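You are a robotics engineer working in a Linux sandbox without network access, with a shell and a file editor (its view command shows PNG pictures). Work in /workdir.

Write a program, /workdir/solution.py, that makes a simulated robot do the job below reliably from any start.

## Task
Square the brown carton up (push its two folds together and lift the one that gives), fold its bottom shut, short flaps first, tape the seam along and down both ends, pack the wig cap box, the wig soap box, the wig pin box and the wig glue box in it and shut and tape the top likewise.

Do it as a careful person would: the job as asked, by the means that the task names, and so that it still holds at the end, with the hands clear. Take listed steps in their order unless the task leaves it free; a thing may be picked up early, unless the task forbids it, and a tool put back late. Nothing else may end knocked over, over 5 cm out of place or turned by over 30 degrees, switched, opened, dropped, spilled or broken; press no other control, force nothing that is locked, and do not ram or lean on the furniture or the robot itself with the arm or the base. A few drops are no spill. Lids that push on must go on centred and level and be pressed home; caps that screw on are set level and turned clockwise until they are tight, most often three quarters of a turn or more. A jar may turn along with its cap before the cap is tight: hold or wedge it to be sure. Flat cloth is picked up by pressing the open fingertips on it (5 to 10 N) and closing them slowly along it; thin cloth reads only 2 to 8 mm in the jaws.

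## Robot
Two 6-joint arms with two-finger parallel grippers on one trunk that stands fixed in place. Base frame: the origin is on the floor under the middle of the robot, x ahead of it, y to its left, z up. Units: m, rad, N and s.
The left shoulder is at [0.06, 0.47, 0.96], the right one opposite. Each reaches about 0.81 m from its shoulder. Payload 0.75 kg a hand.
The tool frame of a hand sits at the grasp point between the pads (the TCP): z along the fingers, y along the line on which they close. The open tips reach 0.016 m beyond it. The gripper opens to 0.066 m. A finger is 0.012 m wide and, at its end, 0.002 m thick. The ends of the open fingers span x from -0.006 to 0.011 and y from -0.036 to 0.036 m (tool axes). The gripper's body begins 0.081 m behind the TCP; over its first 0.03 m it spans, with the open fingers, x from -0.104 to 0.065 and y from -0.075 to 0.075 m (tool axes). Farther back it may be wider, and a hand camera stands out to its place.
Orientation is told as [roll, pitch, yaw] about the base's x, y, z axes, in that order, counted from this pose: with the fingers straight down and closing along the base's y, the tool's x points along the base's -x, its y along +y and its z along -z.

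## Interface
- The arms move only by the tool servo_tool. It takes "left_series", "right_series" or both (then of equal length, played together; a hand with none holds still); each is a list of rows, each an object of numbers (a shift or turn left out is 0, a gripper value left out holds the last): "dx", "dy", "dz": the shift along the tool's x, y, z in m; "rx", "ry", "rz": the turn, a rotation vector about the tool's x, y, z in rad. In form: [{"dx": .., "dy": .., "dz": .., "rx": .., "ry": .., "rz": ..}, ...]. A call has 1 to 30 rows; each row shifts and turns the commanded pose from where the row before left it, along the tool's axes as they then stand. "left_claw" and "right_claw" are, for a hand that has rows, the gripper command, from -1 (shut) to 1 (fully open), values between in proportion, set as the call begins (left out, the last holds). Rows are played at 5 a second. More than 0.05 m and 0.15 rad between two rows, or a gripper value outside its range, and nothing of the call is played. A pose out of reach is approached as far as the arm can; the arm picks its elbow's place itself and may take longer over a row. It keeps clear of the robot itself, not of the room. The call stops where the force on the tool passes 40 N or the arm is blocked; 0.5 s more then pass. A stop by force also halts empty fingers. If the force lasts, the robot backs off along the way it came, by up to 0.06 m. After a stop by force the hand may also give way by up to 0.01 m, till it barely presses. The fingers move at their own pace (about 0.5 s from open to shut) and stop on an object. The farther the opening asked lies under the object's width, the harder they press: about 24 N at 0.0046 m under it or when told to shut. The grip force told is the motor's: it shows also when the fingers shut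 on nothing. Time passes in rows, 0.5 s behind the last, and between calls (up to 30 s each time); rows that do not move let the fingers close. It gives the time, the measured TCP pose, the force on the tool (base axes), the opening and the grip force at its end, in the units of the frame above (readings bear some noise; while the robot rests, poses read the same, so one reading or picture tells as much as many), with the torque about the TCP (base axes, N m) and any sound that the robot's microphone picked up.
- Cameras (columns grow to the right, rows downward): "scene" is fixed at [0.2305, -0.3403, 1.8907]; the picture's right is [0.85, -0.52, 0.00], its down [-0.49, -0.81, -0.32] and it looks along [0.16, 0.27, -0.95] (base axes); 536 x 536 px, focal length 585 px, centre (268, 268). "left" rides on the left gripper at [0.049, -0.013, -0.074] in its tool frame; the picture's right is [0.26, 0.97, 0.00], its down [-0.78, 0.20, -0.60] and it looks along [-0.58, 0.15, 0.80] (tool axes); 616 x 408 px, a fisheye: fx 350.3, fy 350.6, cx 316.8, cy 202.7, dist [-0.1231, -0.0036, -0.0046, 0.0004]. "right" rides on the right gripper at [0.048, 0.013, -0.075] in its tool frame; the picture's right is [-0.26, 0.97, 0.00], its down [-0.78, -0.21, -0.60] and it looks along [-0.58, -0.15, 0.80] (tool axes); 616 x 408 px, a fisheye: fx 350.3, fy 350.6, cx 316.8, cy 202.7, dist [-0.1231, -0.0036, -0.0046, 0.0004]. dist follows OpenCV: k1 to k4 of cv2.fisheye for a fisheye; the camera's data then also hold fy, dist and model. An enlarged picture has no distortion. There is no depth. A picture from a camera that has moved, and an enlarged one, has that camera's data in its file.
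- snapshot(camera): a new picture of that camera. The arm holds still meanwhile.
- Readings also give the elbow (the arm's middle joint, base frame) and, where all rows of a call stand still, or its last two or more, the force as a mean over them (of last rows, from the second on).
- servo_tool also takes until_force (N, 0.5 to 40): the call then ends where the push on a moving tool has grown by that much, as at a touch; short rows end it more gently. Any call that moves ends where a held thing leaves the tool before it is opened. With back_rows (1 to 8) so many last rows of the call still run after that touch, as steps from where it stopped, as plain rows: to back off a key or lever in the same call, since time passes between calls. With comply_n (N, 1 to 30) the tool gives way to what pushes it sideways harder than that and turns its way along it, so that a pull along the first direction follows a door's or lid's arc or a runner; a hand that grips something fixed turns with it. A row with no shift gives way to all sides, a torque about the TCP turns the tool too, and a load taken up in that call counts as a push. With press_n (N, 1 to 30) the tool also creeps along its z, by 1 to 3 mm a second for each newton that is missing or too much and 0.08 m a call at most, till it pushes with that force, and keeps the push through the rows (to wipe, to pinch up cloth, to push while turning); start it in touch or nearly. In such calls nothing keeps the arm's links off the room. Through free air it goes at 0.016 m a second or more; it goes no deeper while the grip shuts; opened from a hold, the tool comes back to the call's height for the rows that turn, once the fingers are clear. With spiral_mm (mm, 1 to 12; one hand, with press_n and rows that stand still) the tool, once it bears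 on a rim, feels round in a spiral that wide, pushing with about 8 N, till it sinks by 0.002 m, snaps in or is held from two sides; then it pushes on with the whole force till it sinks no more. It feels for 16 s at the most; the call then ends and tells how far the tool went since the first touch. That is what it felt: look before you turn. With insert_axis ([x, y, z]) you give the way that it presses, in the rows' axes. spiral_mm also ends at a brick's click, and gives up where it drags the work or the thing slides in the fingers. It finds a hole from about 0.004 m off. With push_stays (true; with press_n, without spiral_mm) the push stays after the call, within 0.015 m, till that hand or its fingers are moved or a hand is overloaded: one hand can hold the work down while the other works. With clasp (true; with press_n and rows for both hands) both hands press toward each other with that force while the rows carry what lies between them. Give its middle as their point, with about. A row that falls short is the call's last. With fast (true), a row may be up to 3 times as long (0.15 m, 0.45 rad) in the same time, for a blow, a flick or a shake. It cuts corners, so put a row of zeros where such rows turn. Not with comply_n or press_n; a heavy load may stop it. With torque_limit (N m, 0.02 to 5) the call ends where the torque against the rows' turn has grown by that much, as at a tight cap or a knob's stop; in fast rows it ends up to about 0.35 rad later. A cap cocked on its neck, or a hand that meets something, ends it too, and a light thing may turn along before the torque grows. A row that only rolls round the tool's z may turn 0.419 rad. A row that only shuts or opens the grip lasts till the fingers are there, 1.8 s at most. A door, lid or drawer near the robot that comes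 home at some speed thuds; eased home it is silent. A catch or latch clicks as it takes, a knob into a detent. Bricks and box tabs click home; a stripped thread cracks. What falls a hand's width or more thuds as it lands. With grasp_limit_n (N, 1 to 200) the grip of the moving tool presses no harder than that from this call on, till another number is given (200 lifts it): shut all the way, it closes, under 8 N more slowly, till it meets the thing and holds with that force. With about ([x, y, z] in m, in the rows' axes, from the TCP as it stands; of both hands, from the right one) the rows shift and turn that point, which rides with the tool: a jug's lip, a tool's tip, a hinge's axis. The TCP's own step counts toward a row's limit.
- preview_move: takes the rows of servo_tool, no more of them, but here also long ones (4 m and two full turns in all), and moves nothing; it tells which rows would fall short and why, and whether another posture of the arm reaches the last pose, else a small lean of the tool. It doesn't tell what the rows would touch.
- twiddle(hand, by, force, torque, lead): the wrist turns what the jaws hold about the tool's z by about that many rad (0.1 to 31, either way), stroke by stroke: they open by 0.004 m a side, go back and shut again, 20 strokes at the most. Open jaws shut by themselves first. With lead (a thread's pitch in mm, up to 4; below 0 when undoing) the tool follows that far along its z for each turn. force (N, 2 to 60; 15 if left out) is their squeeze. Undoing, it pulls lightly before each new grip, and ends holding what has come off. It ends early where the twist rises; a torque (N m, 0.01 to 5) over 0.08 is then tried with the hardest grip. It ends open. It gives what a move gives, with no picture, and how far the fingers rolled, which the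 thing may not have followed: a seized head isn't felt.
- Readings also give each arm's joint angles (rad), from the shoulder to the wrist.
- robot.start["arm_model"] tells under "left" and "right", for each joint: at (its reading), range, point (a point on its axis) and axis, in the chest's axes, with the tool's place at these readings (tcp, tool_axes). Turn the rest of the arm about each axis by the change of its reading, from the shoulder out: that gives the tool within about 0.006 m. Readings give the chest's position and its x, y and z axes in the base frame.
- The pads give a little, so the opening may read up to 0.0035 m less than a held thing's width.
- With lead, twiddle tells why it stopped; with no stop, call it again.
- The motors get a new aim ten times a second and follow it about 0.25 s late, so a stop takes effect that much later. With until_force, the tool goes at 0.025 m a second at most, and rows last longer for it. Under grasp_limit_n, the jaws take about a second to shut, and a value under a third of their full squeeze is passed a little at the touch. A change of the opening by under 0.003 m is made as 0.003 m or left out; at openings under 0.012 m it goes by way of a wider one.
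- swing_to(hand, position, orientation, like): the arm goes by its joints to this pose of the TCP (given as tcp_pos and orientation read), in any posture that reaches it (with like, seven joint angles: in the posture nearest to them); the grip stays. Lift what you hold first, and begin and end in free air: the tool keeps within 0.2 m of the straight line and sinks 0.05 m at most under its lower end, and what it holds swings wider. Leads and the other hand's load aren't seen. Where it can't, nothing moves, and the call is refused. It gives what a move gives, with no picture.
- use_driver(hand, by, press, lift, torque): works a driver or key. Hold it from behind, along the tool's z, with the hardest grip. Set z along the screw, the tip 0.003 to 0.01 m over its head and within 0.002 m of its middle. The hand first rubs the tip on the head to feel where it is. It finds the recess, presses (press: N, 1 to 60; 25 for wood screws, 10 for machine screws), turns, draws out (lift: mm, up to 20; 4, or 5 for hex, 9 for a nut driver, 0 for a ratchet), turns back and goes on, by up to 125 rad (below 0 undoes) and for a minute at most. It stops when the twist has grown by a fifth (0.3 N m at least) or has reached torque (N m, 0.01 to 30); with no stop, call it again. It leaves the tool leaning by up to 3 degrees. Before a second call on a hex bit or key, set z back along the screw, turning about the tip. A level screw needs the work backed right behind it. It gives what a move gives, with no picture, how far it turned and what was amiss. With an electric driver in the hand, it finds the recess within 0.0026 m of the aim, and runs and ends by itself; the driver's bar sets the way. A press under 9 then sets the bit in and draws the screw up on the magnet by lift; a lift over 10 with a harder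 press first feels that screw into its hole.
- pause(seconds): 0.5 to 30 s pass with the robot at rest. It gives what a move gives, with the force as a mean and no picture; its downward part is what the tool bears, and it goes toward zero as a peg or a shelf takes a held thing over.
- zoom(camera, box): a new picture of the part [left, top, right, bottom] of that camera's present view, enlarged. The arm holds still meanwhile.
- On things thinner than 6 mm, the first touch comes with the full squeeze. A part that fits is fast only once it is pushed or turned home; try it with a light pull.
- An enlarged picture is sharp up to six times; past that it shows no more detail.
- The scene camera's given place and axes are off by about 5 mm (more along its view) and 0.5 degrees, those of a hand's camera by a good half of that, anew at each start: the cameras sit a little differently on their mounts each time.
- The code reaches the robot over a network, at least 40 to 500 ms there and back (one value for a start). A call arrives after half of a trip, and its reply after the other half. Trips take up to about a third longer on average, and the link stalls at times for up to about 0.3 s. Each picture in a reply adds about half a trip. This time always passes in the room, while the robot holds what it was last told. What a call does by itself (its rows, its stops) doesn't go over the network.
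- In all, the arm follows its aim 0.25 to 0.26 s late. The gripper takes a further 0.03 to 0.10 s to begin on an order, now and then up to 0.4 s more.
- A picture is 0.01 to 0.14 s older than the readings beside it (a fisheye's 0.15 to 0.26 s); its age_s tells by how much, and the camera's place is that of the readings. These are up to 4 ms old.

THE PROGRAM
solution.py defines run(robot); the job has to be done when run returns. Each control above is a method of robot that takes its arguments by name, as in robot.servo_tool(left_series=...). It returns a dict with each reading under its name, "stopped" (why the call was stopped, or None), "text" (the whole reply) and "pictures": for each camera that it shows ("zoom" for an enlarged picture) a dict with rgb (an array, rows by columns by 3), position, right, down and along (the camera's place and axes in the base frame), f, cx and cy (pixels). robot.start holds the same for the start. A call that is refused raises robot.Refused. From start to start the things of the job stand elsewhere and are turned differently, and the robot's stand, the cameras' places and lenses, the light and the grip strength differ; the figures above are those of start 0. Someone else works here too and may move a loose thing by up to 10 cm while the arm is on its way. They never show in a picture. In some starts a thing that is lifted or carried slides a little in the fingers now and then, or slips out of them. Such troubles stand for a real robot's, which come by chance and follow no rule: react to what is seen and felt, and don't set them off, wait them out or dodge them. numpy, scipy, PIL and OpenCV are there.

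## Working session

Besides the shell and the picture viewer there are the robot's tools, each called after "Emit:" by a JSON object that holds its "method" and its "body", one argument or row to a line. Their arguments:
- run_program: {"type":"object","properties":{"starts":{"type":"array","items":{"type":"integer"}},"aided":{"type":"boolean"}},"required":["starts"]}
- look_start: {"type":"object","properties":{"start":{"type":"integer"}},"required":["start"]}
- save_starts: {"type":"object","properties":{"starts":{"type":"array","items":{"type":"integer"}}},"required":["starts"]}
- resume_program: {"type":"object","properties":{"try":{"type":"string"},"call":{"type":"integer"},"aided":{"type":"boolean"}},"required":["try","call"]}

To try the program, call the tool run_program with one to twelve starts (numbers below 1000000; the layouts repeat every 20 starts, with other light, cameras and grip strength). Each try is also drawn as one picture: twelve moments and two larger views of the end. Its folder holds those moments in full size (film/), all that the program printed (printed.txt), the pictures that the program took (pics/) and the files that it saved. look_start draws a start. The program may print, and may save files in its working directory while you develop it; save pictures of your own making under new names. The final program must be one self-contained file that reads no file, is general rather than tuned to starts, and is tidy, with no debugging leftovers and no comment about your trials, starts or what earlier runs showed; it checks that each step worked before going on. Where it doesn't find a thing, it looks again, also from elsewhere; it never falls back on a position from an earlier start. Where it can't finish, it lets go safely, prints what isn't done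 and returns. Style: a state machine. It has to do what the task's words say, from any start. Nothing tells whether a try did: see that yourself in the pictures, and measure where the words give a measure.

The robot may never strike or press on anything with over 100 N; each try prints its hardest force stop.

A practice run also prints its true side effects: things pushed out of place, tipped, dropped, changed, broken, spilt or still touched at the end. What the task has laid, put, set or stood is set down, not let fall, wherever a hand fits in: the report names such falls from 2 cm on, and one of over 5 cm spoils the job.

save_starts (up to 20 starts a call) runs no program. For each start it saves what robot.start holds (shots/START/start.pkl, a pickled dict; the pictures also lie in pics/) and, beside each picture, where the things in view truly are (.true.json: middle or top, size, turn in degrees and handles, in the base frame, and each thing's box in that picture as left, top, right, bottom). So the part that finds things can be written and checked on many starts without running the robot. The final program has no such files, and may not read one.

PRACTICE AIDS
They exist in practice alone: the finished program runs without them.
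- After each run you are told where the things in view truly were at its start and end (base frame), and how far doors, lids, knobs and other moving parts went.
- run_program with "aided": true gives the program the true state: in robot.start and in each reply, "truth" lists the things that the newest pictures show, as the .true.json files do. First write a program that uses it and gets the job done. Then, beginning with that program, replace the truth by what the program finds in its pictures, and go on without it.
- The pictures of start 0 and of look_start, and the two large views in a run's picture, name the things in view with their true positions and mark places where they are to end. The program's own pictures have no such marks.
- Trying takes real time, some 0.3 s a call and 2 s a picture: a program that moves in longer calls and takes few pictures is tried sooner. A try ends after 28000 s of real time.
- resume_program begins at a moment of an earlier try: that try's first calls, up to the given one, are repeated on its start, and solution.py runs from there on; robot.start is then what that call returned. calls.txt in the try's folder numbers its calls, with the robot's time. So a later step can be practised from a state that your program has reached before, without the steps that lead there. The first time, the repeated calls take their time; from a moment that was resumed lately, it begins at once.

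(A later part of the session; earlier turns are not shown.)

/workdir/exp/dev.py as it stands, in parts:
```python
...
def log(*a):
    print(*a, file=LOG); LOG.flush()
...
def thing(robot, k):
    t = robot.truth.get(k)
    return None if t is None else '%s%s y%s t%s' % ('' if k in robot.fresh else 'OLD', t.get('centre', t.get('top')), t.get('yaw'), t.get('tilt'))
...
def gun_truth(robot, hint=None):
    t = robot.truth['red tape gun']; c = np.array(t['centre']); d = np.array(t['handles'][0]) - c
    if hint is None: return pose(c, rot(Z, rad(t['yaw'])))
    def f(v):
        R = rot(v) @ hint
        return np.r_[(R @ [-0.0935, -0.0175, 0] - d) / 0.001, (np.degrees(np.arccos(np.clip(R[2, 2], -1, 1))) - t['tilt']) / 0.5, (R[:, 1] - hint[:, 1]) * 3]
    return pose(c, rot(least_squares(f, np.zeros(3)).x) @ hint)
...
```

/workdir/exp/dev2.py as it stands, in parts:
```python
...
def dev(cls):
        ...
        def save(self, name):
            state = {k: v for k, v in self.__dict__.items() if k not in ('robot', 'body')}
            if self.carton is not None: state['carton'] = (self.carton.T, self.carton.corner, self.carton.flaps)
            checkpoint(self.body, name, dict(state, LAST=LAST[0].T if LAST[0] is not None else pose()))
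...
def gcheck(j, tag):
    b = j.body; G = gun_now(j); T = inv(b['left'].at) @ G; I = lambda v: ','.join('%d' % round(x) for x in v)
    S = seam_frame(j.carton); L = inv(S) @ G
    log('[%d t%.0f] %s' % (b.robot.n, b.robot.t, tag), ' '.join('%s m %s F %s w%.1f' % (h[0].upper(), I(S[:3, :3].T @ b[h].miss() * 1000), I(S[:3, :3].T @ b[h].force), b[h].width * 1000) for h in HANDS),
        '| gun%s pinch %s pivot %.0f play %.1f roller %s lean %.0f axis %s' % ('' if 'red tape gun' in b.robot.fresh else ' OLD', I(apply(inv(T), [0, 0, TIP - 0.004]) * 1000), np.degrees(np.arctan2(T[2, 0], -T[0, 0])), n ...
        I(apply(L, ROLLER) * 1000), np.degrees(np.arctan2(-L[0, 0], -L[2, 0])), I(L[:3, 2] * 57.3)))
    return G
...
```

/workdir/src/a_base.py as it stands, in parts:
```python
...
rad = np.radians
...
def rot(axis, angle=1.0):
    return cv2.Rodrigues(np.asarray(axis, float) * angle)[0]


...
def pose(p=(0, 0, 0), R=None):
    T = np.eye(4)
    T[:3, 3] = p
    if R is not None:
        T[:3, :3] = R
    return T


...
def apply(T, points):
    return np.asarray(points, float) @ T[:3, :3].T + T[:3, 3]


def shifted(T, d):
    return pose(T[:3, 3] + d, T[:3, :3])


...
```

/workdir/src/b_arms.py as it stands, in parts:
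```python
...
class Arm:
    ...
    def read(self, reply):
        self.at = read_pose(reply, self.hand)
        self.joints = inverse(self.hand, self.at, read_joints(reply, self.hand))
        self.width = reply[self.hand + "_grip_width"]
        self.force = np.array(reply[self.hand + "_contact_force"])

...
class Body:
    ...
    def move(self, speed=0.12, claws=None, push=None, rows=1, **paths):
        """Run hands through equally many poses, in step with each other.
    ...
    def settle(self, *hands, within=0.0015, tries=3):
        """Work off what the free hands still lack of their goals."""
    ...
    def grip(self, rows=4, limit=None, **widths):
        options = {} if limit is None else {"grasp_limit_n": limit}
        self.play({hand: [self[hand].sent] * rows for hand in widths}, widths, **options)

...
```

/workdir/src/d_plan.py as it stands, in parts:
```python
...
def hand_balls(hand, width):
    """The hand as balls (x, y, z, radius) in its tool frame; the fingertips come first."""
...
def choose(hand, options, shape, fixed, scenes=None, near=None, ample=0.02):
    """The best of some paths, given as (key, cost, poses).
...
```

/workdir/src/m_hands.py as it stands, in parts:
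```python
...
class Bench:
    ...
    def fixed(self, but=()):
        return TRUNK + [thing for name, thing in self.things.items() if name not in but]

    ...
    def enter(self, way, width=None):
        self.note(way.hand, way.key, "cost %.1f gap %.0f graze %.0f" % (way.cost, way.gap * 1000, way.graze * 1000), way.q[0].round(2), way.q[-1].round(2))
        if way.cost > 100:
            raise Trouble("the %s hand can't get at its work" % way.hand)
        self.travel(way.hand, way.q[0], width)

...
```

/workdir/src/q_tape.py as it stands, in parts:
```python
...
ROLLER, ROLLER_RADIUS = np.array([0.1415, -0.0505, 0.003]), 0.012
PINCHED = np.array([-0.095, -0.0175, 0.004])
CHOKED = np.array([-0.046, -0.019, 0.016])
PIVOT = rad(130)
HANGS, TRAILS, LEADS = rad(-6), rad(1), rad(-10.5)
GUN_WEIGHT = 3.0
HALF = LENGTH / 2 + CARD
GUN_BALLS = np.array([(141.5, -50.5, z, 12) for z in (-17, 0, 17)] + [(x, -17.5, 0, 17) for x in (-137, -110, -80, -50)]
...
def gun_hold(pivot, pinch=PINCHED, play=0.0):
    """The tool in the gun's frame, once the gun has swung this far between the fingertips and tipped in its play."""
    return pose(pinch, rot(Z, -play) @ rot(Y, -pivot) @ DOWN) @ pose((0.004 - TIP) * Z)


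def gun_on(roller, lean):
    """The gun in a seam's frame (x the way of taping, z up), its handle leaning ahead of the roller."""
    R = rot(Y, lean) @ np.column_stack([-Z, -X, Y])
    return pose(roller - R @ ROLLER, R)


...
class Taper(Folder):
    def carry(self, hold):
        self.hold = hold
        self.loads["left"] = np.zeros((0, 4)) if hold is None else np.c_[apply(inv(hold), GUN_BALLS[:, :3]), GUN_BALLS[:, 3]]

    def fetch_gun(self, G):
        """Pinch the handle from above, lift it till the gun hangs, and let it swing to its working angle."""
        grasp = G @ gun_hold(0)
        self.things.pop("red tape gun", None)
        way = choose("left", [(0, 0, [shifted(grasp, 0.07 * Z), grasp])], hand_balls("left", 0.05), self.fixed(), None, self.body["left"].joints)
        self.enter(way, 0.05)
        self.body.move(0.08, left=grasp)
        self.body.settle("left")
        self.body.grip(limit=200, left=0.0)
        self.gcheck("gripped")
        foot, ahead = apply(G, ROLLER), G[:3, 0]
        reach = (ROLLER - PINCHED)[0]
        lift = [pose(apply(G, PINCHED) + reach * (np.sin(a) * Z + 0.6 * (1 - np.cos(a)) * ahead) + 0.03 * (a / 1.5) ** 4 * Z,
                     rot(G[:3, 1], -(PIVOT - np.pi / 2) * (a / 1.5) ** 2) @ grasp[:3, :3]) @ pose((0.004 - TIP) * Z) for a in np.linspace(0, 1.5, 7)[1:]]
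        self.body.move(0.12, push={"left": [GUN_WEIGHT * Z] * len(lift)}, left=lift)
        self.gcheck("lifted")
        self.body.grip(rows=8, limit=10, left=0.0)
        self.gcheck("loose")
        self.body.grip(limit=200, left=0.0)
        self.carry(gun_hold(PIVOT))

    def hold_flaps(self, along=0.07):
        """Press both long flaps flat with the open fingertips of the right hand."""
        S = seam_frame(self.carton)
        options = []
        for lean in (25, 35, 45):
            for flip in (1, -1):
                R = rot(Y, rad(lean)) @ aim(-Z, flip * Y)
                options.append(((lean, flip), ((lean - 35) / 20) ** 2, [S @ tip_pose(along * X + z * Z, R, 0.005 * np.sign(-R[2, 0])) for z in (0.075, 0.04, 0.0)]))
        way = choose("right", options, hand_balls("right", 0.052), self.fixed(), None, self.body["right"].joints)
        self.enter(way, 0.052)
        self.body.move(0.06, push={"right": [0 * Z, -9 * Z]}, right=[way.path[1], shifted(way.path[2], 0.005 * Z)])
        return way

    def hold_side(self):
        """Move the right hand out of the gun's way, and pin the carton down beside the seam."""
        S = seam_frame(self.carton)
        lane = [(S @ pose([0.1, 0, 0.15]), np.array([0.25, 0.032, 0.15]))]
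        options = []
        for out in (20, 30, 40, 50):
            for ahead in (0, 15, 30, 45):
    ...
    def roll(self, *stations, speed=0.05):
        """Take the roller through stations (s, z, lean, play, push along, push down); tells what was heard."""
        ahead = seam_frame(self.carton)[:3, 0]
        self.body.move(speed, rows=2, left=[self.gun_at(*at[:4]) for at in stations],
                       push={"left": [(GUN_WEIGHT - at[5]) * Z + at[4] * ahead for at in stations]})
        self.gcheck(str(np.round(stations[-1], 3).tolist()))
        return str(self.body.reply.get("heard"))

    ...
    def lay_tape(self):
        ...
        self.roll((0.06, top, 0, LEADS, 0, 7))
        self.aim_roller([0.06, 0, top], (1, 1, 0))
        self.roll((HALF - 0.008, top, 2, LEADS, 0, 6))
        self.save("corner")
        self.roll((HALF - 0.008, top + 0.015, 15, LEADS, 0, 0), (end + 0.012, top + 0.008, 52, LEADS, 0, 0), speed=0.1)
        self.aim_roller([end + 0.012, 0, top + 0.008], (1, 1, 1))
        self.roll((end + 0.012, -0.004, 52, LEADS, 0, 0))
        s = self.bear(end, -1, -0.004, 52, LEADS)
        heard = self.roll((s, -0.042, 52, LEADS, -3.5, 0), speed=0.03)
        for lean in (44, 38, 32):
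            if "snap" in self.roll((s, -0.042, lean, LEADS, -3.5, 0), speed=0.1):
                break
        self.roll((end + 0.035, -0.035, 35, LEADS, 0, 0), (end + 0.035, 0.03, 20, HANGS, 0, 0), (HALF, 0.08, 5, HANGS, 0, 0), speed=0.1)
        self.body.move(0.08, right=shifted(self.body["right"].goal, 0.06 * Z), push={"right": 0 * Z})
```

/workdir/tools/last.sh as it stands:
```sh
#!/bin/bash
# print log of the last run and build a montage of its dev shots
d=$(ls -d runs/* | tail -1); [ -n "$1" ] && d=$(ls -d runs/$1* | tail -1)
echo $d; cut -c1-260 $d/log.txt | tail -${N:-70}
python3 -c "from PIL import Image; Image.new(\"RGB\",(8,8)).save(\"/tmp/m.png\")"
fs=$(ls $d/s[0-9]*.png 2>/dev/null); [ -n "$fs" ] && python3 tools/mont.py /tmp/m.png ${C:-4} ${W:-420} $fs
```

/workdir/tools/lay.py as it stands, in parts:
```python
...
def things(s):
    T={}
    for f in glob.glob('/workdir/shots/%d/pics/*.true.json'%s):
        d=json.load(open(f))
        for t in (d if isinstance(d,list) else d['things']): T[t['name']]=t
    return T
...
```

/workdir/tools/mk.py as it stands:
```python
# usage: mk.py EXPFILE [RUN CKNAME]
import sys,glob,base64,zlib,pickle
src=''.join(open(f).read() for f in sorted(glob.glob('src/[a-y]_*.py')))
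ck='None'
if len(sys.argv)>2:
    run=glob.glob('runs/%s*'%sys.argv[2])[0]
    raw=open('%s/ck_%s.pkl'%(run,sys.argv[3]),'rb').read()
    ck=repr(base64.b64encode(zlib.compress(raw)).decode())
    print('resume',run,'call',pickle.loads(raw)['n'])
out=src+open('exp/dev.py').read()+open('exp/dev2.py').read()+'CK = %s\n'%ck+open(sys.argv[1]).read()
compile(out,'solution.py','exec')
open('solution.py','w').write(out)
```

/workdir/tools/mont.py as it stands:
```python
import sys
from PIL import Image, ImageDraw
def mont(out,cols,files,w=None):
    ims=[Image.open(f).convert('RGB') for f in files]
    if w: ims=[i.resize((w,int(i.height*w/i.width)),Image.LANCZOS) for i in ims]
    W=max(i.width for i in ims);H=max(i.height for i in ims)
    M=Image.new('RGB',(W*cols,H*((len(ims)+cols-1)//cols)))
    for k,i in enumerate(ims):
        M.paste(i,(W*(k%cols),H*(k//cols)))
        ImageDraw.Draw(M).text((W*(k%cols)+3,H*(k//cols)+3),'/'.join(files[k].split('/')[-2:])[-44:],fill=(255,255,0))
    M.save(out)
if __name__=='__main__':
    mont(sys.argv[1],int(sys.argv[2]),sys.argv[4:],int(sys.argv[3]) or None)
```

View /tmp/m.png

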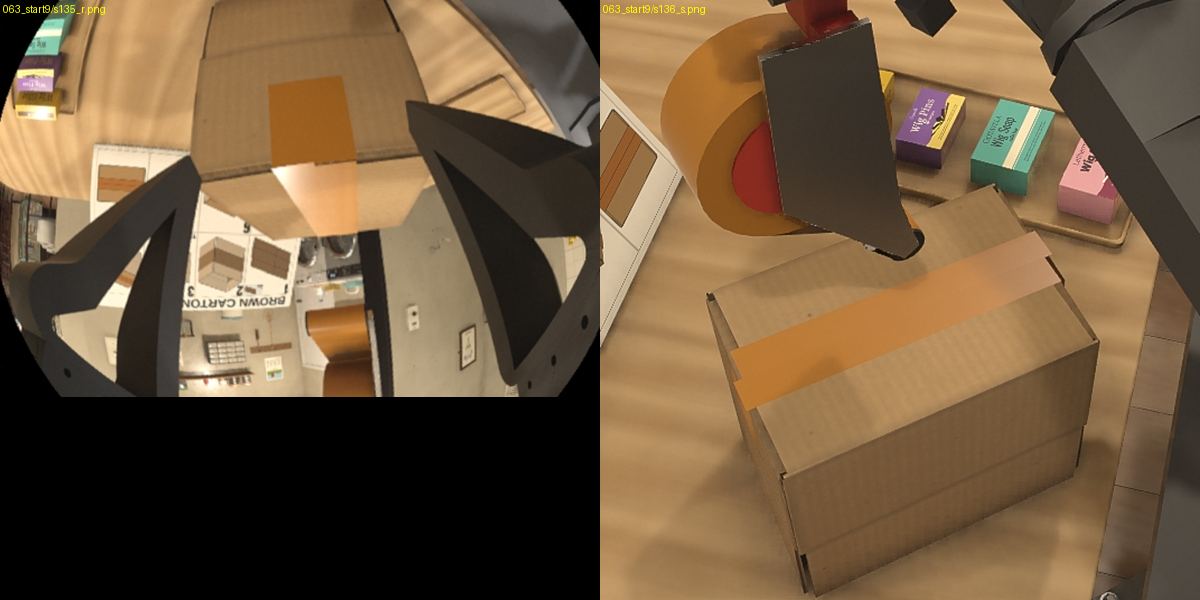

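```bash
cd /workdir
python3 - <<'EOF'
s=open('src/q_tape.py').read()
a=s.index("    def fetch_gun"); b=s.index("    def hold_flaps")
s=s[:a]+'''    def fetch_gun(self, G):
        """Pinch the handle, raise the gun onto its roller, and take it again close to the roll."""
        self.gun_home = G
        self.things.pop("red tape gun", None)
        rising = [gun_raised(G, share, PINCHED) for share in np.linspace(0, 1, 9)]
        path = [shifted(rising[0], 0.07 * Z)] + rising
        self.enter(choose("left", [(0, 0, path)], hand_balls("left", 0.05), self.fixed(), None, self.body["left"].joints), 0.05)
        self.body.move(0.08, left=rising[0])
        self.body.settle("left")
        self.body.grip(rows=6, limit=SWIVEL, left=0.0)
        self.gcheck("gripped")
        self.body.move(0.12, push={"left": [Z] * 8}, left=rising[1:])
        self.gcheck("stands")
        self.body.grip(rows=2, left=SLIDING)
        self.gcheck("open")
        self.body.move(0.06, push={"left": 0 * Z}, left=gun_raised(G, 1, CHOKED))
        self.gcheck("slid")
        self.body.grip(rows=6, limit=GRIP, left=0.0)
        self.carry(gun_hold(PIVOT, CHOKED, HANGS))
        self.body.move(0.1, push={"left": GUN_WEIGHT * Z}, left=shifted(self.body["left"].goal, 0.04 * Z))
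        self.gcheck("lifted")

    def return_gun(self):
        """Stand the gun on its roller, take it again far up the handle and lay it down where it lay."""
        G = self.gun_home
        standing = gun_raised(G, 1, CHOKED)
        sinking = [gun_raised(G, share, PINCHED) for share in np.linspace(1, 0, 9)]
        self.enter(choose("left", [(0, 0, [shifted(standing, 0.05 * Z), standing] + sinking)], hand_balls("left", 0.03), self.fixed(), None, self.body["left"].joints))
        self.gcheck("above")
        self.body.move(0.06, push={"left": [GUN_WEIGHT * Z, 0 * Z]}, left=[shifted(standing, 0.012 * Z), standing])
        self.gcheck("stands")
        self.body.grip(rows=2, left=SLIDING)
        self.gcheck("open")
        self.body.move(0.06, left=sinking[0])
        self.gcheck("slid")
        self.body.grip(rows=6, limit=SWIVEL, left=0.0)
        self.gcheck("shut")
        self.body.move(0.1, push={"left": [Z] * 8}, left=sinking[1:])
        self.gcheck("lies")
        self.body.grip(rows=2, limit=GRIP, left=0.045)
        self.carry(None)
        self.body.move(0.12, push={"left": 0 * Z}, left=shifted(sinking[-1], 0.08 * Z))
        self.gcheck("left")
        self.things["red tape gun"] = G, GUN_HALF

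'''+s[b:]
s=s.replace('''def gun_on(''','''def gun_raised(G, share, pinch):
    """The tool's pose when the gun that lay at G is raised by this share of the way onto its roller."""
    angle = share * np.pi / 2
    R = G[:3, :3] @ rot(Y, angle) @ rot(Z, rad(18) * share ** 2)
    edge = ROLLER * [1, 1, 0] - GUN_HALF * Z
    foot = apply(G, edge - 0.07 * min(2.2 * share, 1) * X) + ROLLER_RADIUS * np.sin(angle) * Z
    return pose(foot - R @ edge, R) @ gun_hold(angle + (PIVOT - np.pi / 2) * share ** 2, pinch)


def gun_on(''')
s=s.replace("GUN_WEIGHT = 3.0\n","GUN_HALF, GUN_WEIGHT = np.array([0.1535, 0.0625, 0.029]), 3.0\nSWIVEL, SLIDING, GRIP = 12, 0.0255, 21\n")
s=s.replace("(s, -0.042,","(s, -0.034,")
open('src/q_tape.py','w').write(s)
EOF
cat > exp/t13.py <<'EOF'
def run(robot):
    j = dev(Taper)(robot); b = j.body; r = j.robot
    r.snapshot(camera='scene')
    j.gun_home = j.G0
    j.return_gun(); r.snapshot(camera='scene'); log(thing(r, 'red tape gun'), j.G0[:3, 3])
    j.save('back')
    j.fetch_gun(gun_truth(r)); r.snapshot(camera='scene')
    j.return_gun(); r.snapshot(camera='scene'); log(thing(r, 'red tape gun'), j.G0[:3, 3])
EOF
python3 tools/mk.py exp/t13.py 063 taped
```

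```text
resume runs/063_start9 call 132
```

Emit:
{"method": "resume_program", "body": {
  "try": "063_start9",
  "call": 132,
  "aided": true
}}

```text
start 9: the program crashed; ended at 283 s after 30 calls; force stops 1, the hardest at 43 N; side effects: pc gun is still touched; picture: runs/064_start9/film.png
truly, at the start (base frame, m): brown carton middle [0.4, 0.165, 0.742], turned -90.0 degrees; wig cap box middle [0.278, -0.202, 0.761], turned -97.0 degrees; brown carton inside top [0.355, 0.165, 0.818], turned -90.0 degrees; wig soap box middle [0.364, -0.209, 0.76], turned -95.0 degrees; wig pin box middle [0.446, -0.216, 0.758], turned -94.0 degrees; wig glue box middle [0.517, -0.222, 0.759], turned -92.0 degrees; brown carton left bottom flap middle [0.315, 0.2, 0.748], turned to 0.0 degrees (shut 90.0, open 0.0); brown carton front bottom flap middle [0.311, 0.165, 0.742], turned to 0.0 degrees (shut 90.0, open 0.0); brown carton left wall middle [0.4, 0.2, 0.748], turned to 2.0 degrees (shut 90.0, open 0.0); brown carton back bottom flap middle [0.311, 0.015, 0.751], turned to 0.0 degrees (shut 90.0, open 0.0); order tray middle [0.398, -0.212, 0.745], turned -95.0 degrees; brown carton back wall middle [0.4, 0.015, 0.751], turned to 178.0 degrees (shut 90.0, open 0.0); brown carton left top flap middle [0.485, 0.2, 0.748], turned to 0.0 degrees (shut 90.0, open 0.0); brown carton front top flap middle [0.489, 0.165, 0.742], turned to 0.0 degrees (shut 90.0, open 0.0); brown carton back top flap middle [0.489, 0.015, 0.751], turned to 0.0 degrees (shut 90.0, open 0.0); red tape gun middle [0.401, 0.418, 0.773], turned -4.0 degrees
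truly, at the end (base frame, m): brown carton middle [0.321, 0.18, 0.866], turned -138.0 degrees; wig cap box middle [0.278, -0.202, 0.761], turned -97.0 degrees; brown carton inside top [0.373, 0.123, 0.911], turned -138.0 degrees; wig soap box middle [0.364, -0.209, 0.76], turned -95.0 degrees; wig pin box middle [0.446, -0.216, 0.758], turned -94.0 degrees; wig glue box middle [0.517, -0.222, 0.759], turned -92.0 degrees; red tape gun middle [0.355, 0.379, 0.772], turned -1.0 degrees; brown carton back bottom flap middle [0.394, 0.09, 0.917], turned to 90.4 degrees (shut 90.0, open 0.0); brown carton right bottom flap middle [0.316, 0.07, 0.91], turned to 94.5 degrees (shut 90.0, open 0.0); packing tray middle [0.406, 0.411, 0.745], turned -95.0 degrees; brown carton back wall middle [0.419, 0.061, 0.866], turned to 92.5 degrees (shut 90.0, open 0.0); brown carton front bottom flap middle [0.347, 0.152, 0.917], turned to 90.3 degrees (shut 90.0, open 0.0); brown carton right wall middle [0.287, 0.046, 0.866], turned to 87.5 degrees (shut 90.0, open 0.0); brown carton left bottom flap middle [0.424, 0.171, 0.911], turned to 92.6 degrees (shut 90.0, open 0.0); brown carton front top flap middle [0.322, 0.179, 0.778], turned to 1.4 degrees (shut 90.0, open 0.0); brown carton back top flap middle [0.419, 0.062, 0.778], turned to 0.9 degrees (shut 90.0, open 0.0)
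truly, parts that move: brown carton left bottom flap turns from 90 (shut) to 0 (open) degrees: 0 at the start, 0 to 92.7 on the way, 92.6 at the end; brown carton front bottom flap turns from 90 (shut) to 0 (open) degrees: 0 at the start, 0 to 90.4 on the way, 90.3 at the end; brown carton left wall turns from 90 (shut) to 0 (open) degrees: 2 at the start, 2 to 87.5 on the way, 87.5 at the end; brown carton back bottom flap turns from 90 (shut) to 0 (open) degrees: 0 at the start, 0 to 90.4 on the way, 90.4 at the end; brown carton back wall turns from 90 (shut) to 0 (open) degrees: 178 at the start, 92.5 to 178 on the way, 92.5 at the end; brown carton left top flap turns from 90 (shut) to 0 (open) degrees: 0 at the start, 0 to 0 on the way, 0 at the end; brown carton front top flap turns from 90 (shut) to 0 (open) degrees: 0 at the start, 0 to 7.2 on the way, 1.4 at the end; brown carton back top flap turns from 90 (shut) to 0 (open) degrees: 0 at the start, 0 to 0.9 on the way, 0.9 at the end
Traceback (most recent call last):
  File "solution.py", line 1108, in run
    j.return_gun(); r.snapshot(camera='scene'); log(thing(r, 'red tape gun'), j.G0[:3, 3])
    ~~~~~~~~~~~~^^
  File "solution.py", line 838, in return_gun
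    self.body.move(0.1, push={"left": [Z] * 8}, left=sinking[1:])
    ~~~~~~~~~~~~~~^^^^^^^^^^^^^^^^^^^^^^^^^^^^^^^^^^^^^^^^^^^^^^^
  File "solution.py", line 280, in move
    self.play(commands, claws or {})
    ~~~~~~~~~^^^^^^^^^^^^^^^^^^^^^^^
  File "solution.py", line 249, in play
    raise Trouble("the move was stopped: %s" % self.reply["stopped"])
<run_path>.Trouble: the move was stopped: stopped in row 19 (left hand): the force on the tool passed its limit at 43 N (the readings are from after the stop); the commanded pose is now the measured one
```

```bash
cd /workdir && N=80 C=2 W=600 tools/last.sh | sed 's/R m [-0-9,]* F [-0-9,]* w[0-9.]* //'
```

```text
runs/064_start9
    left 0 cost 0.3 gap 23 graze inf [-0.52  0.07  1.87  0.77  0.79 -0.78] [-0.25  0.14  2.47 -0.    0.53 -0.18]
    travel left 2.1 3
[136 t234] above L m 0,0,0 F 1,2,3 w22.0 | gun pinch -52,-21,17 pivot 130 play -5.3 roller -244,-79,-116 lean 8 axis -43,38,1
[137 t235] stands L m -2,1,7 F 0,3,13 w22.0 | gun pinch -53,-22,18 pivot 132 play -4.3 roller -250,-86,-165 lean 9 axis -43,38,0
[138 t236] open L m -2,-2,-1 F -1,1,7 w25.8 | gun pinch -44,-23,17 pivot 130 play -6.0 roller -249,-85,-164 lean 9 axis -40,41,0
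[139 t238] slid L m -1,0,-1 F -1,0,-9 w25.8 | gun pinch -93,-22,5 pivot 130 play -3.9 roller -249,-86,-165 lean 10 axis -41,40,0
[140 t240] shut L m 0,0,0 F -1,4,-1 w22.0 | gun pinch -94,-21,5 pivot 131 play -3.7 roller -247,-86,-164 lean 10 axis -43,38,0
[141 t245] lies L m 2,-1,0 F 6,-8,4 w22.3 | gun pinch -82,-17,1 pivot 0 play 3.8 roller -286,-85,-143 lean 89 axis -1,0,57
[143 t248] left L m 2,-1,0 F 2,0,-10 w45.2 | gun pinch -82,-19,84 pivot -0 play 3.9 roller -287,-85,-145 lean 90 axis 0,0,57
[0.386, 0.425, 0.773] y0.0 t0 [0.401 0.418 0.773]
== checkpoint back 144
    left 0 cost 0.1 gap 23 graze inf [-0.26 -0.13  2.46  0.    0.81 -0.26] [-0.57  0.04  1.92  0.81  0.85 -0.9 ]
    travel left 0.5 2
[149 t257] gripped L m 0,-1,-1 F 0,0,6 w22.9 | gun pinch -96,-17,3 pivot -0 play 0.6 roller -287,-85,-145 lean 90 axis 0,0,57
[150 t261] stands L m 0,-1,6 F 5,-14,2 w22.0 | gun pinch -107,-21,13 pivot 109 play -2.3 roller -316,-48,-157 lean 26 axis -39,36,21
[151 t262] open L m 0,2,4 F 3,-11,-2 w25.8 | gun pinch 155,32,-218 pivot 37 play 0.2 roller -297,-150,-140 lean 94 axis -5,-1,-57
[152 t264] slid L m 0,1,0 F 0,3,5 w25.8 | gun pinch 164,20,-165 pivot 37 play 0.2 roller -297,-150,-140 lean 94 axis -5,-1,-57
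[154 t268] lifted L m -1,0,6 F 0,1,-8 w0.0 | gun pinch 167,16,-211 pivot 37 play -0.1 roller -297,-150,-140 lean 94 axis -5,-1,-57
    left 0 cost 0.1 gap 23 graze inf [-0.52  0.04  1.9   0.79  0.83 -0.84] [-0.26  0.11  2.52  0.    0.51 -0.26]
    travel left 1.4 2
[157 t270] above L m 0,0,0 F -1,2,7 w0.0 | gun pinch 168,15,-225 pivot 37 play -0.4 roller -297,-150,-140 lean 94 axis -5,-1,-57
[158 t272] stands L m 1,0,0 F -2,2,6 w0.0 | gun pinch 163,20,-165 pivot 37 play -0.1 roller -297,-150,-140 lean 94 axis -5,-1,-57
[159 t273] open L m 1,0,-1 F 1,1,5 w24.9 | gun pinch 162,21,-164 pivot 37 play 0.4 roller -297,-150,-140 lean 94 axis -5,-1,-57
[160 t275] slid L m 0,0,-1 F -1,-1,-10 w24.9 | gun pinch 154,31,-213 pivot 37 play 0.1 roller -297,-150,-140 lean 94 axis -5,-1,-57
[161 t278] shut L m 1,1,2 F -1,5,-5 w0.0 | gun pinch 154,32,-216 pivot 37 play 0.2 roller -297,-150,-140 lean 94 axis -5,-1,-57
  .. call 162 servo_tool ['stopped in row 19 (left hand): the force on the tool passed its limit at 43 N (the readings are from after the stop); the commanded pose is now the measured one']
```

```bash
cd /workdir
python3 - <<'EOF'
s=open('src/q_tape.py').read()
s=s.replace('''        self.body.move(0.12, push={"left": [Z] * 8}, left=rising[1:])
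        self.gcheck("stands")
''','''        hanging = rising[1:-3] + [shifted(T, lift * Z) for T, lift in zip(rising[-3:], (0.01, 0.025, 0.04))]
        self.body.move(0.12, push={"left": np.outer(np.linspace(1, GUN_WEIGHT, 8), Z)}, left=hanging)
        self.gcheck("lifted")
        self.body.grip(rows=3, left=0.0)
        self.gcheck("hangs")
        self.body.move(0.06, push={"left": [GUN_WEIGHT * Z, 0 * Z]}, left=[shifted(rising[-1], 0.02 * Z), shifted(rising[-1], 0.003 * Z)])
        self.gcheck("stands")
''')
s=s.replace("SWIVEL, SLIDING, GRIP = 12,","SWIVEL, SLIDING, GRIP = 10,")
open('src/q_tape.py','w').write(s)
EOF
cat > exp/t13.py <<'EOF'
def run(robot):
    j = dev(Taper)(robot); b = j.body; r = j.robot
    r.snapshot(camera='scene')
    j.fetch_gun(gun_truth(r)); r.snapshot(camera='scene')
    j.gun_home = j.G0
    j.return_gun(); r.snapshot(camera='scene'); log(thing(r, 'red tape gun'), j.G0[:3, 3])
EOF
python3 tools/mk.py exp/t13.py 064 back; cat exp/r4.py; cat exp/r1.py | head -60
```

```text
resume runs/064_start9 call 144
def driver(T, chi, psi, flip, out=0.0):
    R = rot(X, rad(chi)) @ aim([-np.cos(rad(psi)), -np.sin(rad(psi)), 0], flip * Z)
    edge = 0.005 * np.sign(-R[0, 0]) if psi else 0
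    return T @ tip_pose([0.11 + CARD + out, 0, 0], R, (edge, 0, TIP))
def tail(T, t, az, e, spin, out=0.0):
    d = rot(Z, rad(-az)) @ t * np.cos(rad(e)) - Z * np.sin(rad(e))
    R = aim(d, np.cross(Z, d)) @ rot(Z, rad(spin))
    return tip_pose(apply(T, [-0.11 - CARD - out, 0, 0]), R, (0.005 * np.sign(R[:, 0] @ t), 0, TIP))
def roll(b, k, total, rest0, rest1, F=8, steps=6, shift=np.zeros(3), tell=True):
    robot = b.robot; T = k.T; t = unit(T[:3, 0] * [1, 1, 0])
    pts = np.array([apply(P, np.array([[i, j, 0] for i in (-1, 1) for j in (-1, 1)]) * h) for P, h in Carton(pose(), np.pi / 2, k.flaps).panels().values()]).reshape(-1, 3)
    def at(s, lift):
        R = rot(t, rad(total * s)) @ T[:3, :3]; p = T[:3, 3] + shift * s; p[2] = TABLE + 0.0017 - (pts @ R[2]).min() + lift
        return pose(p, R)
    S = statics(robot); ways = {}
    track = [at(0, 0)] + [at(s, 0.015) for s in np.linspace(0, 1, 7)] + [at(1, 0)]
    touched = [list(Carton(K, np.pi / 2, k.flaps).panels().values()) for K in track[:1] * 2 + track + track[-1:]]
    P = dict(left=lambda K, key, out=0: driver(K, *key, out), right=lambda K, key, out=0: tail(K, t, *key, out))
    def path(h, key):
        near = P[h](track[0], key, 0.016)
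        return [shifted(near, 0.05 * Z), near] + [P[h](K, key) for K in track] + [P[h](track[-1], key, 0.016)]
    keys = dict(left=[((chi, psi, flip), ((psi - 25) / 30) ** 2) for chi in range(0, 360, 15) for psi in (15, 25, 35, 45) for flip in (1, -1)],
                right=[((az, e, spin), (az ** 2 + e ** 2) / 40 ** 2) for az in (0, 15, 30) for e in (15, 25, 35, 45) for spin in (0, 90, 180, 270)])
    for h in HANDS:
        w = ways[h] = choose(h, [(key, c, path(h, key)) for key, c in keys[h]], hand_balls(h, 0.06 if h == 'left' else 0), S, touched, b[h].joints)
        log(h, w.key, w.cost, w.gap, w.q[0], w.q[-1])
    both = lambda K, out=0: {h: P[h](K, ways[h].key, out) for h in HANDS}
    for h in HANDS: transit(b, h, ways[h].path[0], ways[h].q[0], S + list(k.panels().values()))
    b.move(claws=dict(left=0.06, right=0.0), **both(T, 0.016)); robot.snapshot(camera='scene'); cstat(b, 'near')
    b.move(0.03, push=dict(left=-F * t, right=F * t), **both(T)); cstat(b, 'clasped')
    for s in np.linspace(0, 1, steps + 1):
        K = at(s, 0.015)
        b.move(0.1, **both(K)); k = cstat(b, 'rolled %d' % (s * total))
        if tell: log('        tips in carton', (apply(inv(k.T) @ b['left'].at, [(0, i * 0.03, TIP) for i in (-1, 1)]) * 1000).round().tolist(), (apply(inv(k.T) @ b['right'].at, (0, 0, TIP)) * 1000).round().tolist())
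        if np.linalg.norm(k.T[:3, 3] - K[:3, 3]) > 0.03: shot(b, 's', T[:3, 3], 0.3); return None
    b.move(0.03, **both(at(1, -0.002))); cstat(b, 'down')
    b.move(0.03, push=dict(left=0 * t, right=0 * t), **both(at(1, 0), 0.025)); k = cstat(b, 'released')
    shot(b, 's', k.T[:3, 3], 0.3); robot.snapshot(camera='scene')
    return k
def run(robot):
    b, (c, t, zl, zr, T0) = begin(robot); robot = b.robot
    robot.snapshot(camera='scene'); carton_truth(robot, T0); k = cstat(b)
    k = roll(b, k, 90, 0, 0, shift=0.02 * Y)
    if k: checkpoint(b, 'legs', k.T)
def clasp(T, side, psi, flip, y0=0.028, out=0.0):
    c, s = np.cos(rad(psi)), np.sin(rad(psi))
    return T @ tip_pose([side * (0.11 + CARD + out), y0, 0], aim([-side * c, 0, s], side * flip * Y), (-0.005 * flip, 0, TIP))
def run(robot):
    b, (c, t, zl, zr, T0) = begin(robot); robot = b.robot
    robot.snapshot(camera='scene'); carton_truth(robot, T0); k = cstat(b); T = k.T; t = T[:3, 0]
    def at(deg, lift):
        f = rad(deg); p = T[:3, 3] + 0.02 * t * deg / 90; p[2] = TABLE + 0.0785 * np.cos(f) + 0.1265 * np.sin(f) + lift
        return pose(p, rot(t, f) @ T[:3, :3])
    S = statics(robot); ways = {}
    track = [at(0, 0)] + [at(d, 0.02) for d in range(0, 91, 15)] + [at(90, 0)]
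    for h in HANDS:
        def path(psi, flip):
            near = clasp(track[0], SIDE[h], psi, flip, out=0.016)
            return [shifted(near, 0.05 * Z), near] + [clasp(K, SIDE[h], psi, flip) for K in track]
        opts = [((psi, flip), ((psi - 30) / 30) ** 2, path(psi, flip)) for psi in (10, 20, 30, 40, 50) for flip in (1, -1)]
        w = ways[h] = choose(h, opts, hand_balls(h, 0.035), S, [list(Carton(K).panels().values()) for K in track[:1] * 2 + track], b[h].joints)
        log(h, w.key, w.cost, w.gap, w.q[0], w.q[-1])
    both = lambda T, psi, out: {h: clasp(T, SIDE[h], *ways[h].key, out=out) for h in HANDS}
    psi = 0
    for h in HANDS: transit(b, h, ways[h].path[0], ways[h].q[0], S + list(k.panels().values()))
    b.move(claws=dict(left=0.035, right=0.035), **both(T, psi, 0.016)); robot.snapshot(camera='scene'); cstat(b, 'near')
    b.move(0.03, push=dict(left=-9 * t, right=9 * t), **both(T, psi, 0)); cstat(b, 'clasped')
    def at(deg, lift):
        f = rad(deg); p = T[:3, 3] + 0.02 * t * deg / 90; p[2] = TABLE + 0.0785 * np.cos(f) + 0.1265 * np.sin(f) + lift
        return pose(p, rot(t, f) @ T[:3, :3])
    for part in (((0, 0.012), (15, 0.02), (30, 0.02), (45, 0.02)), ((60, 0.02), (75, 0.02), (90, 0.015))):
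        ps = [both(at(*a), psi, 0) for a in part]; a = part[-1]
        b.move(0.1, **{h: [p[h] for p in ps] for h in HANDS}); k = cstat(b, 'rolled')
        log('        tips in carton', *[(apply(inv(k.T) @ b[h].at, [(0, s * 0.0175, TIP) for s in (-1, 1)]) * 1000).round().tolist() for h in HANDS])
        if np.linalg.norm(k.T[:3, 3] - at(*a)[:3, 3]) > 0.03: shot(b, 's', T[:3, 3], 0.3); return
    b.move(0.03, **both(at(90, -0.002), psi, 0)); cstat(b, 'down')
    b.move(0.03, push=dict(left=0 * t, right=0 * t), **both(at(90, 0), psi, 0.025)); k = cstat(b, 'released')
    shot(b, 's', k.T[:3, 3], 0.3); robot.snapshot(camera='scene')
    checkpoint(b, 'legs', k.T)
    T = k.T
    def flap(side, deg, e, r=0.06, off=0.0):
        flip = ways['left' if side > 0 else 'right'].key[1]
        f = rad(deg); n = np.array([side * np.cos(f), 0, -np.sin(f)]); d = np.array([-side * np.sin(f), 0, -np.cos(f)])
        p = np.array([side * (0.11 + CARD / 2), 0, -(HEIGHT / 2 - CARD)]) + r * d + (CARD / 2 + off + 0.003) * n
        return T @ tip_pose(p, aim([-side * np.cos(rad(e)), 0, np.sin(rad(e))], side * flip * Y))
    F = lambda *a, **kw: dict(left=flap(1, *a, **kw), right=flap(-1, *a, **kw))
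    b.move(**{h: shifted(b[h].goal, 0.03 * SIDE[h] * t) for h in HANDS})
    b.move(claws=dict(left=0.0, right=0.0), **F(0, 25, off=0.04))
    for deg, e in ((0, 25), (25, 25), (50, 35), (70, 45), (90, 50), (105, 55), (120, 60), (130, 62)):
        b.move(0.06, **F(deg, e)); cstat(b, 'short %d' % deg)
    shot(b, 's', k.T[:3, 3], 0.3); robot.snapshot(camera='scene')
    robot.pause(seconds=10); cstat(b)
    for deg, e in ((110, 55), (90, 50), (70, 45), (50, 40)):
        b.move(0.06, **F(deg, e)); cstat(b, 'short %d' % deg)
    robot.pause(seconds=5); k = cstat(b)
    shot(b, 's', k.T[:3, 3], 0.3); robot.snapshot(camera='scene')
    checkpoint(b, 'short', k.T)
```

Emit:
{"method": "resume_program", "body": {
  "try": "064_start9",
  "call": 144,
  "aided": true
}}

```text
start 9: the program crashed; ended at 288 s after 23 calls; force stops 1, the hardest at 40 N; side effects: pc gun is still touched; picture: runs/065_start9/film.png
truly, at the start (base frame, m): brown carton middle [0.4, 0.165, 0.742], turned -90.0 degrees; wig cap box middle [0.278, -0.202, 0.761], turned -97.0 degrees; brown carton inside top [0.355, 0.165, 0.818], turned -90.0 degrees; wig soap box middle [0.364, -0.209, 0.76], turned -95.0 degrees; wig pin box middle [0.446, -0.216, 0.758], turned -94.0 degrees; wig glue box middle [0.517, -0.222, 0.759], turned -92.0 degrees; brown carton left bottom flap middle [0.315, 0.2, 0.748], turned to 0.0 degrees (shut 90.0, open 0.0); brown carton front bottom flap middle [0.311, 0.165, 0.742], turned to 0.0 degrees (shut 90.0, open 0.0); brown carton left wall middle [0.4, 0.2, 0.748], turned to 2.0 degrees (shut 90.0, open 0.0); brown carton back bottom flap middle [0.311, 0.015, 0.751], turned to 0.0 degrees (shut 90.0, open 0.0); order tray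 middle [0.398, -0.212, 0.745], turned -95.0 degrees; brown carton back wall middle [0.4, 0.015, 0.751], turned to 178.0 degrees (shut 90.0, open 0.0); brown carton left top flap middle [0.485, 0.2, 0.748], turned to 0.0 degrees (shut 90.0, open 0.0); brown carton front top flap middle [0.489, 0.165, 0.742], turned to 0.0 degrees (shut 90.0, open 0.0); brown carton back top flap middle [0.489, 0.015, 0.751], turned to 0.0 degrees (shut 90.0, open 0.0); red tape gun middle [0.401, 0.418, 0.773], turned -4.0 degrees
truly, at the end (base frame, m): brown carton middle [0.321, 0.18, 0.866], turned -138.0 degrees; wig cap box middle [0.278, -0.202, 0.761], turned -97.0 degrees; brown carton inside top [0.373, 0.123, 0.911], turned -138.0 degrees; wig soap box middle [0.364, -0.209, 0.76], turned -95.0 degrees; wig pin box middle [0.446, -0.216, 0.758], turned -94.0 degrees; wig glue box middle [0.517, -0.222, 0.759], turned -92.0 degrees; red tape gun middle [0.344, 0.42, 0.772], turned -10.0 degrees; brown carton back bottom flap middle [0.394, 0.09, 0.917], turned to 90.4 degrees (shut 90.0, open 0.0); brown carton right bottom flap middle [0.316, 0.07, 0.91], turned to 94.5 degrees (shut 90.0, open 0.0); packing tray middle [0.409, 0.411, 0.745], turned -95.0 degrees; brown carton back wall middle [0.419, 0.061, 0.866], turned to 92.5 degrees (shut 90.0, open 0.0); brown carton front bottom flap middle [0.347, 0.152, 0.917], turned to 90.3 degrees (shut 90.0, open 0.0); brown carton right wall middle [0.287, 0.046, 0.866], turned to 87.5 degrees (shut 90.0, open 0.0); brown carton left bottom flap middle [0.424, 0.171, 0.911], turned to 92.6 degrees (shut 90.0, open 0.0); brown carton front top flap middle [0.322, 0.179, 0.778], turned to 1.4 degrees (shut 90.0, open 0.0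); brown carton back top flap middle [0.419, 0.062, 0.778], turned to 0.9 degrees (shut 90.0, open 0.0)
truly, parts that move: brown carton left bottom flap turns from 90 (shut) to 0 (open) degrees: 0 at the start, 0 to 92.6 on the way, 92.6 at the end; brown carton front bottom flap turns from 90 (shut) to 0 (open) degrees: 0 at the start, 0 to 90.3 on the way, 90.3 at the end; brown carton left wall turns from 90 (shut) to 0 (open) degrees: 2 at the start, 2 to 87.5 on the way, 87.5 at the end; brown carton back bottom flap turns from 90 (shut) to 0 (open) degrees: 0 at the start, 0 to 90.4 on the way, 90.4 at the end; brown carton back wall turns from 90 (shut) to 0 (open) degrees: 178 at the start, 92.5 to 178 on the way, 92.5 at the end; brown carton left top flap turns from 90 (shut) to 0 (open) degrees: 0 at the start, 0 to 0 on the way, 0 at the end; brown carton front top flap turns from 90 (shut) to 0 (open) degrees: 0 at the start, 0 to 1.4 on the way, 1.4 at the end; brown carton back top flap turns from 90 (shut) to 0 (open) degrees: 0 at the start, 0 to 0.9 on the way, 0.9 at the end
Traceback (most recent call last):
  File "solution.py", line 1111, in run
    j.return_gun(); r.snapshot(camera='scene'); log(thing(r, 'red tape gun'), j.G0[:3, 3])
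    ~~~~~~~~~~~~^^
  File "solution.py", line 843, in return_gun
    self.body.move(0.1, push={"left": [Z] * 8}, left=sinking[1:])
    ~~~~~~~~~~~~~~^^^^^^^^^^^^^^^^^^^^^^^^^^^^^^^^^^^^^^^^^^^^^^^
  File "solution.py", line 280, in move
    self.play(commands, claws or {})
    ~~~~~~~~~^^^^^^^^^^^^^^^^^^^^^^^
  File "solution.py", line 249, in play
    raise Trouble("the move was stopped: %s" % self.reply["stopped"])
<run_path>.Trouble: the move was stopped: stopped in row 19 (left hand): the force on the tool passed its limit at 40 N (the readings are from after the stop); the commanded pose is now the measured one
```

```bash
cd /workdir && N=80 C=2 W=600 tools/last.sh | sed 's/R m [-0-9,]* F [-0-9,]* w[0-9.]* //'
```

```text
runs/065_start9
    left 0 cost 0.1 gap 23 graze inf [-0.26 -0.13  2.46  0.    0.81 -0.26] [-0.57  0.04  1.92  0.81  0.85 -0.9 ]
    travel left 0.5 2
[152 t259] gripped L m 1,-2,0 F 0,-1,-2 w23.2 | gun pinch -96,-17,4 pivot -0 play -0.1 roller -287,-85,-145 lean 90 axis 0,0,57
[153 t263] lifted L m 1,-1,2 F 3,-15,-7 w22.0 | gun pinch -112,-20,15 pivot 116 play -4.7 roller -285,-65,-137 lean 18 axis -42,37,14
[154 t264] hangs L m 1,1,3 F 4,-14,-7 w22.3 | gun pinch -113,-20,15 pivot 120 play -4.8 roller -275,-73,-140 lean 16 axis -44,36,11
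[155 t266] stands L m 0,2,7 F 0,3,14 w22.0 | gun pinch -110,-22,15 pivot 112 play -2.6 roller -311,-53,-159 lean 24 axis -40,37,20
[156 t267] open L m 1,1,-2 F 0,3,5 w25.8 | gun OLD pinch -103,-24,11 pivot 110 play -2.8 roller -311,-53,-159 lean 24 axis -40,37,20
[157 t268] slid L m 1,-1,0 F 1,3,7 w25.8 | gun pinch 182,30,-164 pivot 34 play -10.7 roller -299,-158,-144 lean 95 axis -3,1,-57
[159 t272] lifted L m -2,0,7 F 0,0,-9 w0.0 | gun pinch 186,28,-211 pivot 34 play -11.3 roller -299,-158,-144 lean 95 axis -3,1,-57
    left 0 cost 0.1 gap 23 graze inf [-0.52  0.07  1.87  0.77  0.79 -0.78] [-0.25  0.14  2.47 -0.    0.53 -0.18]
    travel left 1.4 2
[162 t275] above L m 0,0,0 F -2,2,6 w0.0 | gun OLD pinch 199,40,-225 pivot 36 play -7.9 roller -299,-158,-144 lean 95 axis -3,1,-57
[163 t277] stands L m 0,-2,1 F -1,2,7 w0.0 | gun OLD pinch 194,42,-165 pivot 35 play -7.1 roller -299,-158,-144 lean 95 axis -3,1,-57
[164 t278] open L m 0,-2,0 F -1,3,6 w24.9 | gun OLD pinch 194,42,-164 pivot 35 play -7.0 roller -299,-158,-144 lean 95 axis -3,1,-57
[165 t280] slid L m 1,0,0 F -2,0,-10 w24.9 | gun OLD pinch 187,58,-211 pivot 35 play -7.2 roller -299,-158,-144 lean 95 axis -3,1,-57
[166 t283] shut L m 2,1,3 F 0,4,-4 w0.0 | gun OLD pinch 187,59,-215 pivot 35 play -7.2 roller -299,-158,-144 lean 95 axis -3,1,-57
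  .. call 167 servo_tool ['stopped in row 19 (left hand): the force on the tool passed its limit at 40 N (the readings are from after the stop); the commanded pose is now the measured one']
```

```bash
cd /workdir
python3 - <<'EOF'
s=open('src/q_tape.py').read()
s=s.replace('''        self.body.grip(rows=6, limit=SWIVEL, left=0.0)
        self.gcheck("gripped")''','''        self.body.grip(rows=5, limit=GRIP, left=0.0)
        self.gcheck("gripped")''')
s=s.replace('''        self.body.grip(rows=3, left=0.0)
        self.gcheck("hangs")''','''        self.body.grip(rows=7, limit=SWIVEL, left=0.0)
        self.gcheck("hangs")''')
s=s.replace("[shifted(rising[-1], 0.02 * Z), shifted(rising[-1], 0.003 * Z)]","[shifted(rising[-1], 0.025 * Z), shifted(rising[-1], 0.008 * Z)]")
open('src/q_tape.py','w').write(s)
EOF
python3 tools/mk.py exp/t13.py 064 back
```

```text
resume runs/064_start9 call 144
```

Emit:
{"method": "resume_program", "body": {
  "try": "064_start9",
  "call": 144,
  "aided": true
}}

```text
start 9: the program ran to its end; ended at 290 s after 26 calls; force stops 0; side effects: none; picture: runs/066_start9/film.png
truly, at the start (base frame, m): brown carton middle [0.4, 0.165, 0.742], turned -90.0 degrees; wig cap box middle [0.278, -0.202, 0.761], turned -97.0 degrees; brown carton inside top [0.355, 0.165, 0.818], turned -90.0 degrees; wig soap box middle [0.364, -0.209, 0.76], turned -95.0 degrees; wig pin box middle [0.446, -0.216, 0.758], turned -94.0 degrees; wig glue box middle [0.517, -0.222, 0.759], turned -92.0 degrees; brown carton left bottom flap middle [0.315, 0.2, 0.748], turned to 0.0 degrees (shut 90.0, open 0.0); brown carton front bottom flap middle [0.311, 0.165, 0.742], turned to 0.0 degrees (shut 90.0, open 0.0); brown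 carton left wall middle [0.4, 0.2, 0.748], turned to 2.0 degrees (shut 90.0, open 0.0); brown carton back bottom flap middle [0.311, 0.015, 0.751], turned to 0.0 degrees (shut 90.0, open 0.0); order tray middle [0.398, -0.212, 0.745], turned -95.0 degrees; brown carton back wall middle [0.4, 0.015, 0.751], turned to 178.0 degrees (shut 90.0, open 0.0); brown carton left top flap middle [0.485, 0.2, 0.748], turned to 0.0 degrees (shut 90.0, open 0.0); brown carton front top flap middle [0.489, 0.165, 0.742], turned to 0.0 degrees (shut 90.0, open 0.0); brown carton back top flap middle [0.489, 0.015, 0.751], turned to 0.0 degrees (shut 90.0, open 0.0); red tape gun middle [0.401, 0.418, 0.773], turned -4.0 degrees
truly, at the end (base frame, m): brown carton middle [0.321, 0.18, 0.866], turned -138.0 degrees; wig cap box middle [0.278, -0.202, 0.761], turned -97.0 degrees; brown carton inside top [0.373, 0.123, 0.911], turned -138.0 degrees; wig soap box middle [0.364, -0.209, 0.76], turned -95.0 degrees; wig pin box middle [0.446, -0.216, 0.758], turned -94.0 degrees; wig glue box middle [0.517, -0.222, 0.759], turned -92.0 degrees; brown carton back bottom flap middle [0.394, 0.09, 0.917], turned to 90.4 degrees (shut 90.0, open 0.0); brown carton right bottom flap middle [0.316, 0.07, 0.91], turned to 94.5 degrees (shut 90.0, open 0.0); brown carton back wall middle [0.419, 0.061, 0.866], turned to 92.5 degrees (shut 90.0, open 0.0); brown carton front bottom flap middle [0.347, 0.152, 0.917], turned to 90.3 degrees (shut 90.0, open 0.0); brown carton right wall middle [0.287, 0.046, 0.866], turned to 87.5 degrees (shut 90.0, open 0.0); packing tray middle [0.405, 0.412, 0.745], turned -95.0 degrees; brown carton left bottom flap middle [0.424, 0.171, 0.911], turned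 to 92.6 degrees (shut 90.0, open 0.0); brown carton left wall middle [0.454, 0.195, 0.866], turned to 87.5 degrees (shut 90.0, open 0.0); brown carton back top flap middle [0.419, 0.062, 0.778], turned to 0.9 degrees (shut 90.0, open 0.0); brown carton right top flap middle [0.287, 0.046, 0.782], turned to -0.0 degrees (shut 90.0, open 0.0)
truly, parts that move: brown carton left bottom flap turns from 90 (shut) to 0 (open) degrees: 0 at the start, 0 to 92.6 on the way, 92.6 at the end; brown carton front bottom flap turns from 90 (shut) to 0 (open) degrees: 0 at the start, 0 to 90.3 on the way, 90.3 at the end; brown carton left wall turns from 90 (shut) to 0 (open) degrees: 2 at the start, 2 to 87.5 on the way, 87.5 at the end; brown carton back bottom flap turns from 90 (shut) to 0 (open) degrees: 0 at the start, 0 to 90.4 on the way, 90.4 at the end; brown carton back wall turns from 90 (shut) to 0 (open) degrees: 178 at the start, 92.5 to 178 on the way, 92.5 at the end; brown carton left top flap turns from 90 (shut) to 0 (open) degrees: 0 at the start, 0 to 0 on the way, 0 at the end; brown carton front top flap turns from 90 (shut) to 0 (open) degrees: 0 at the start, 0 to 1.4 on the way, 1.4 at the end; brown carton back top flap turns from 90 (shut) to 0 (open) degrees: 0 at the start, 0 to 0.9 on the way, 0.9 at the end
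```

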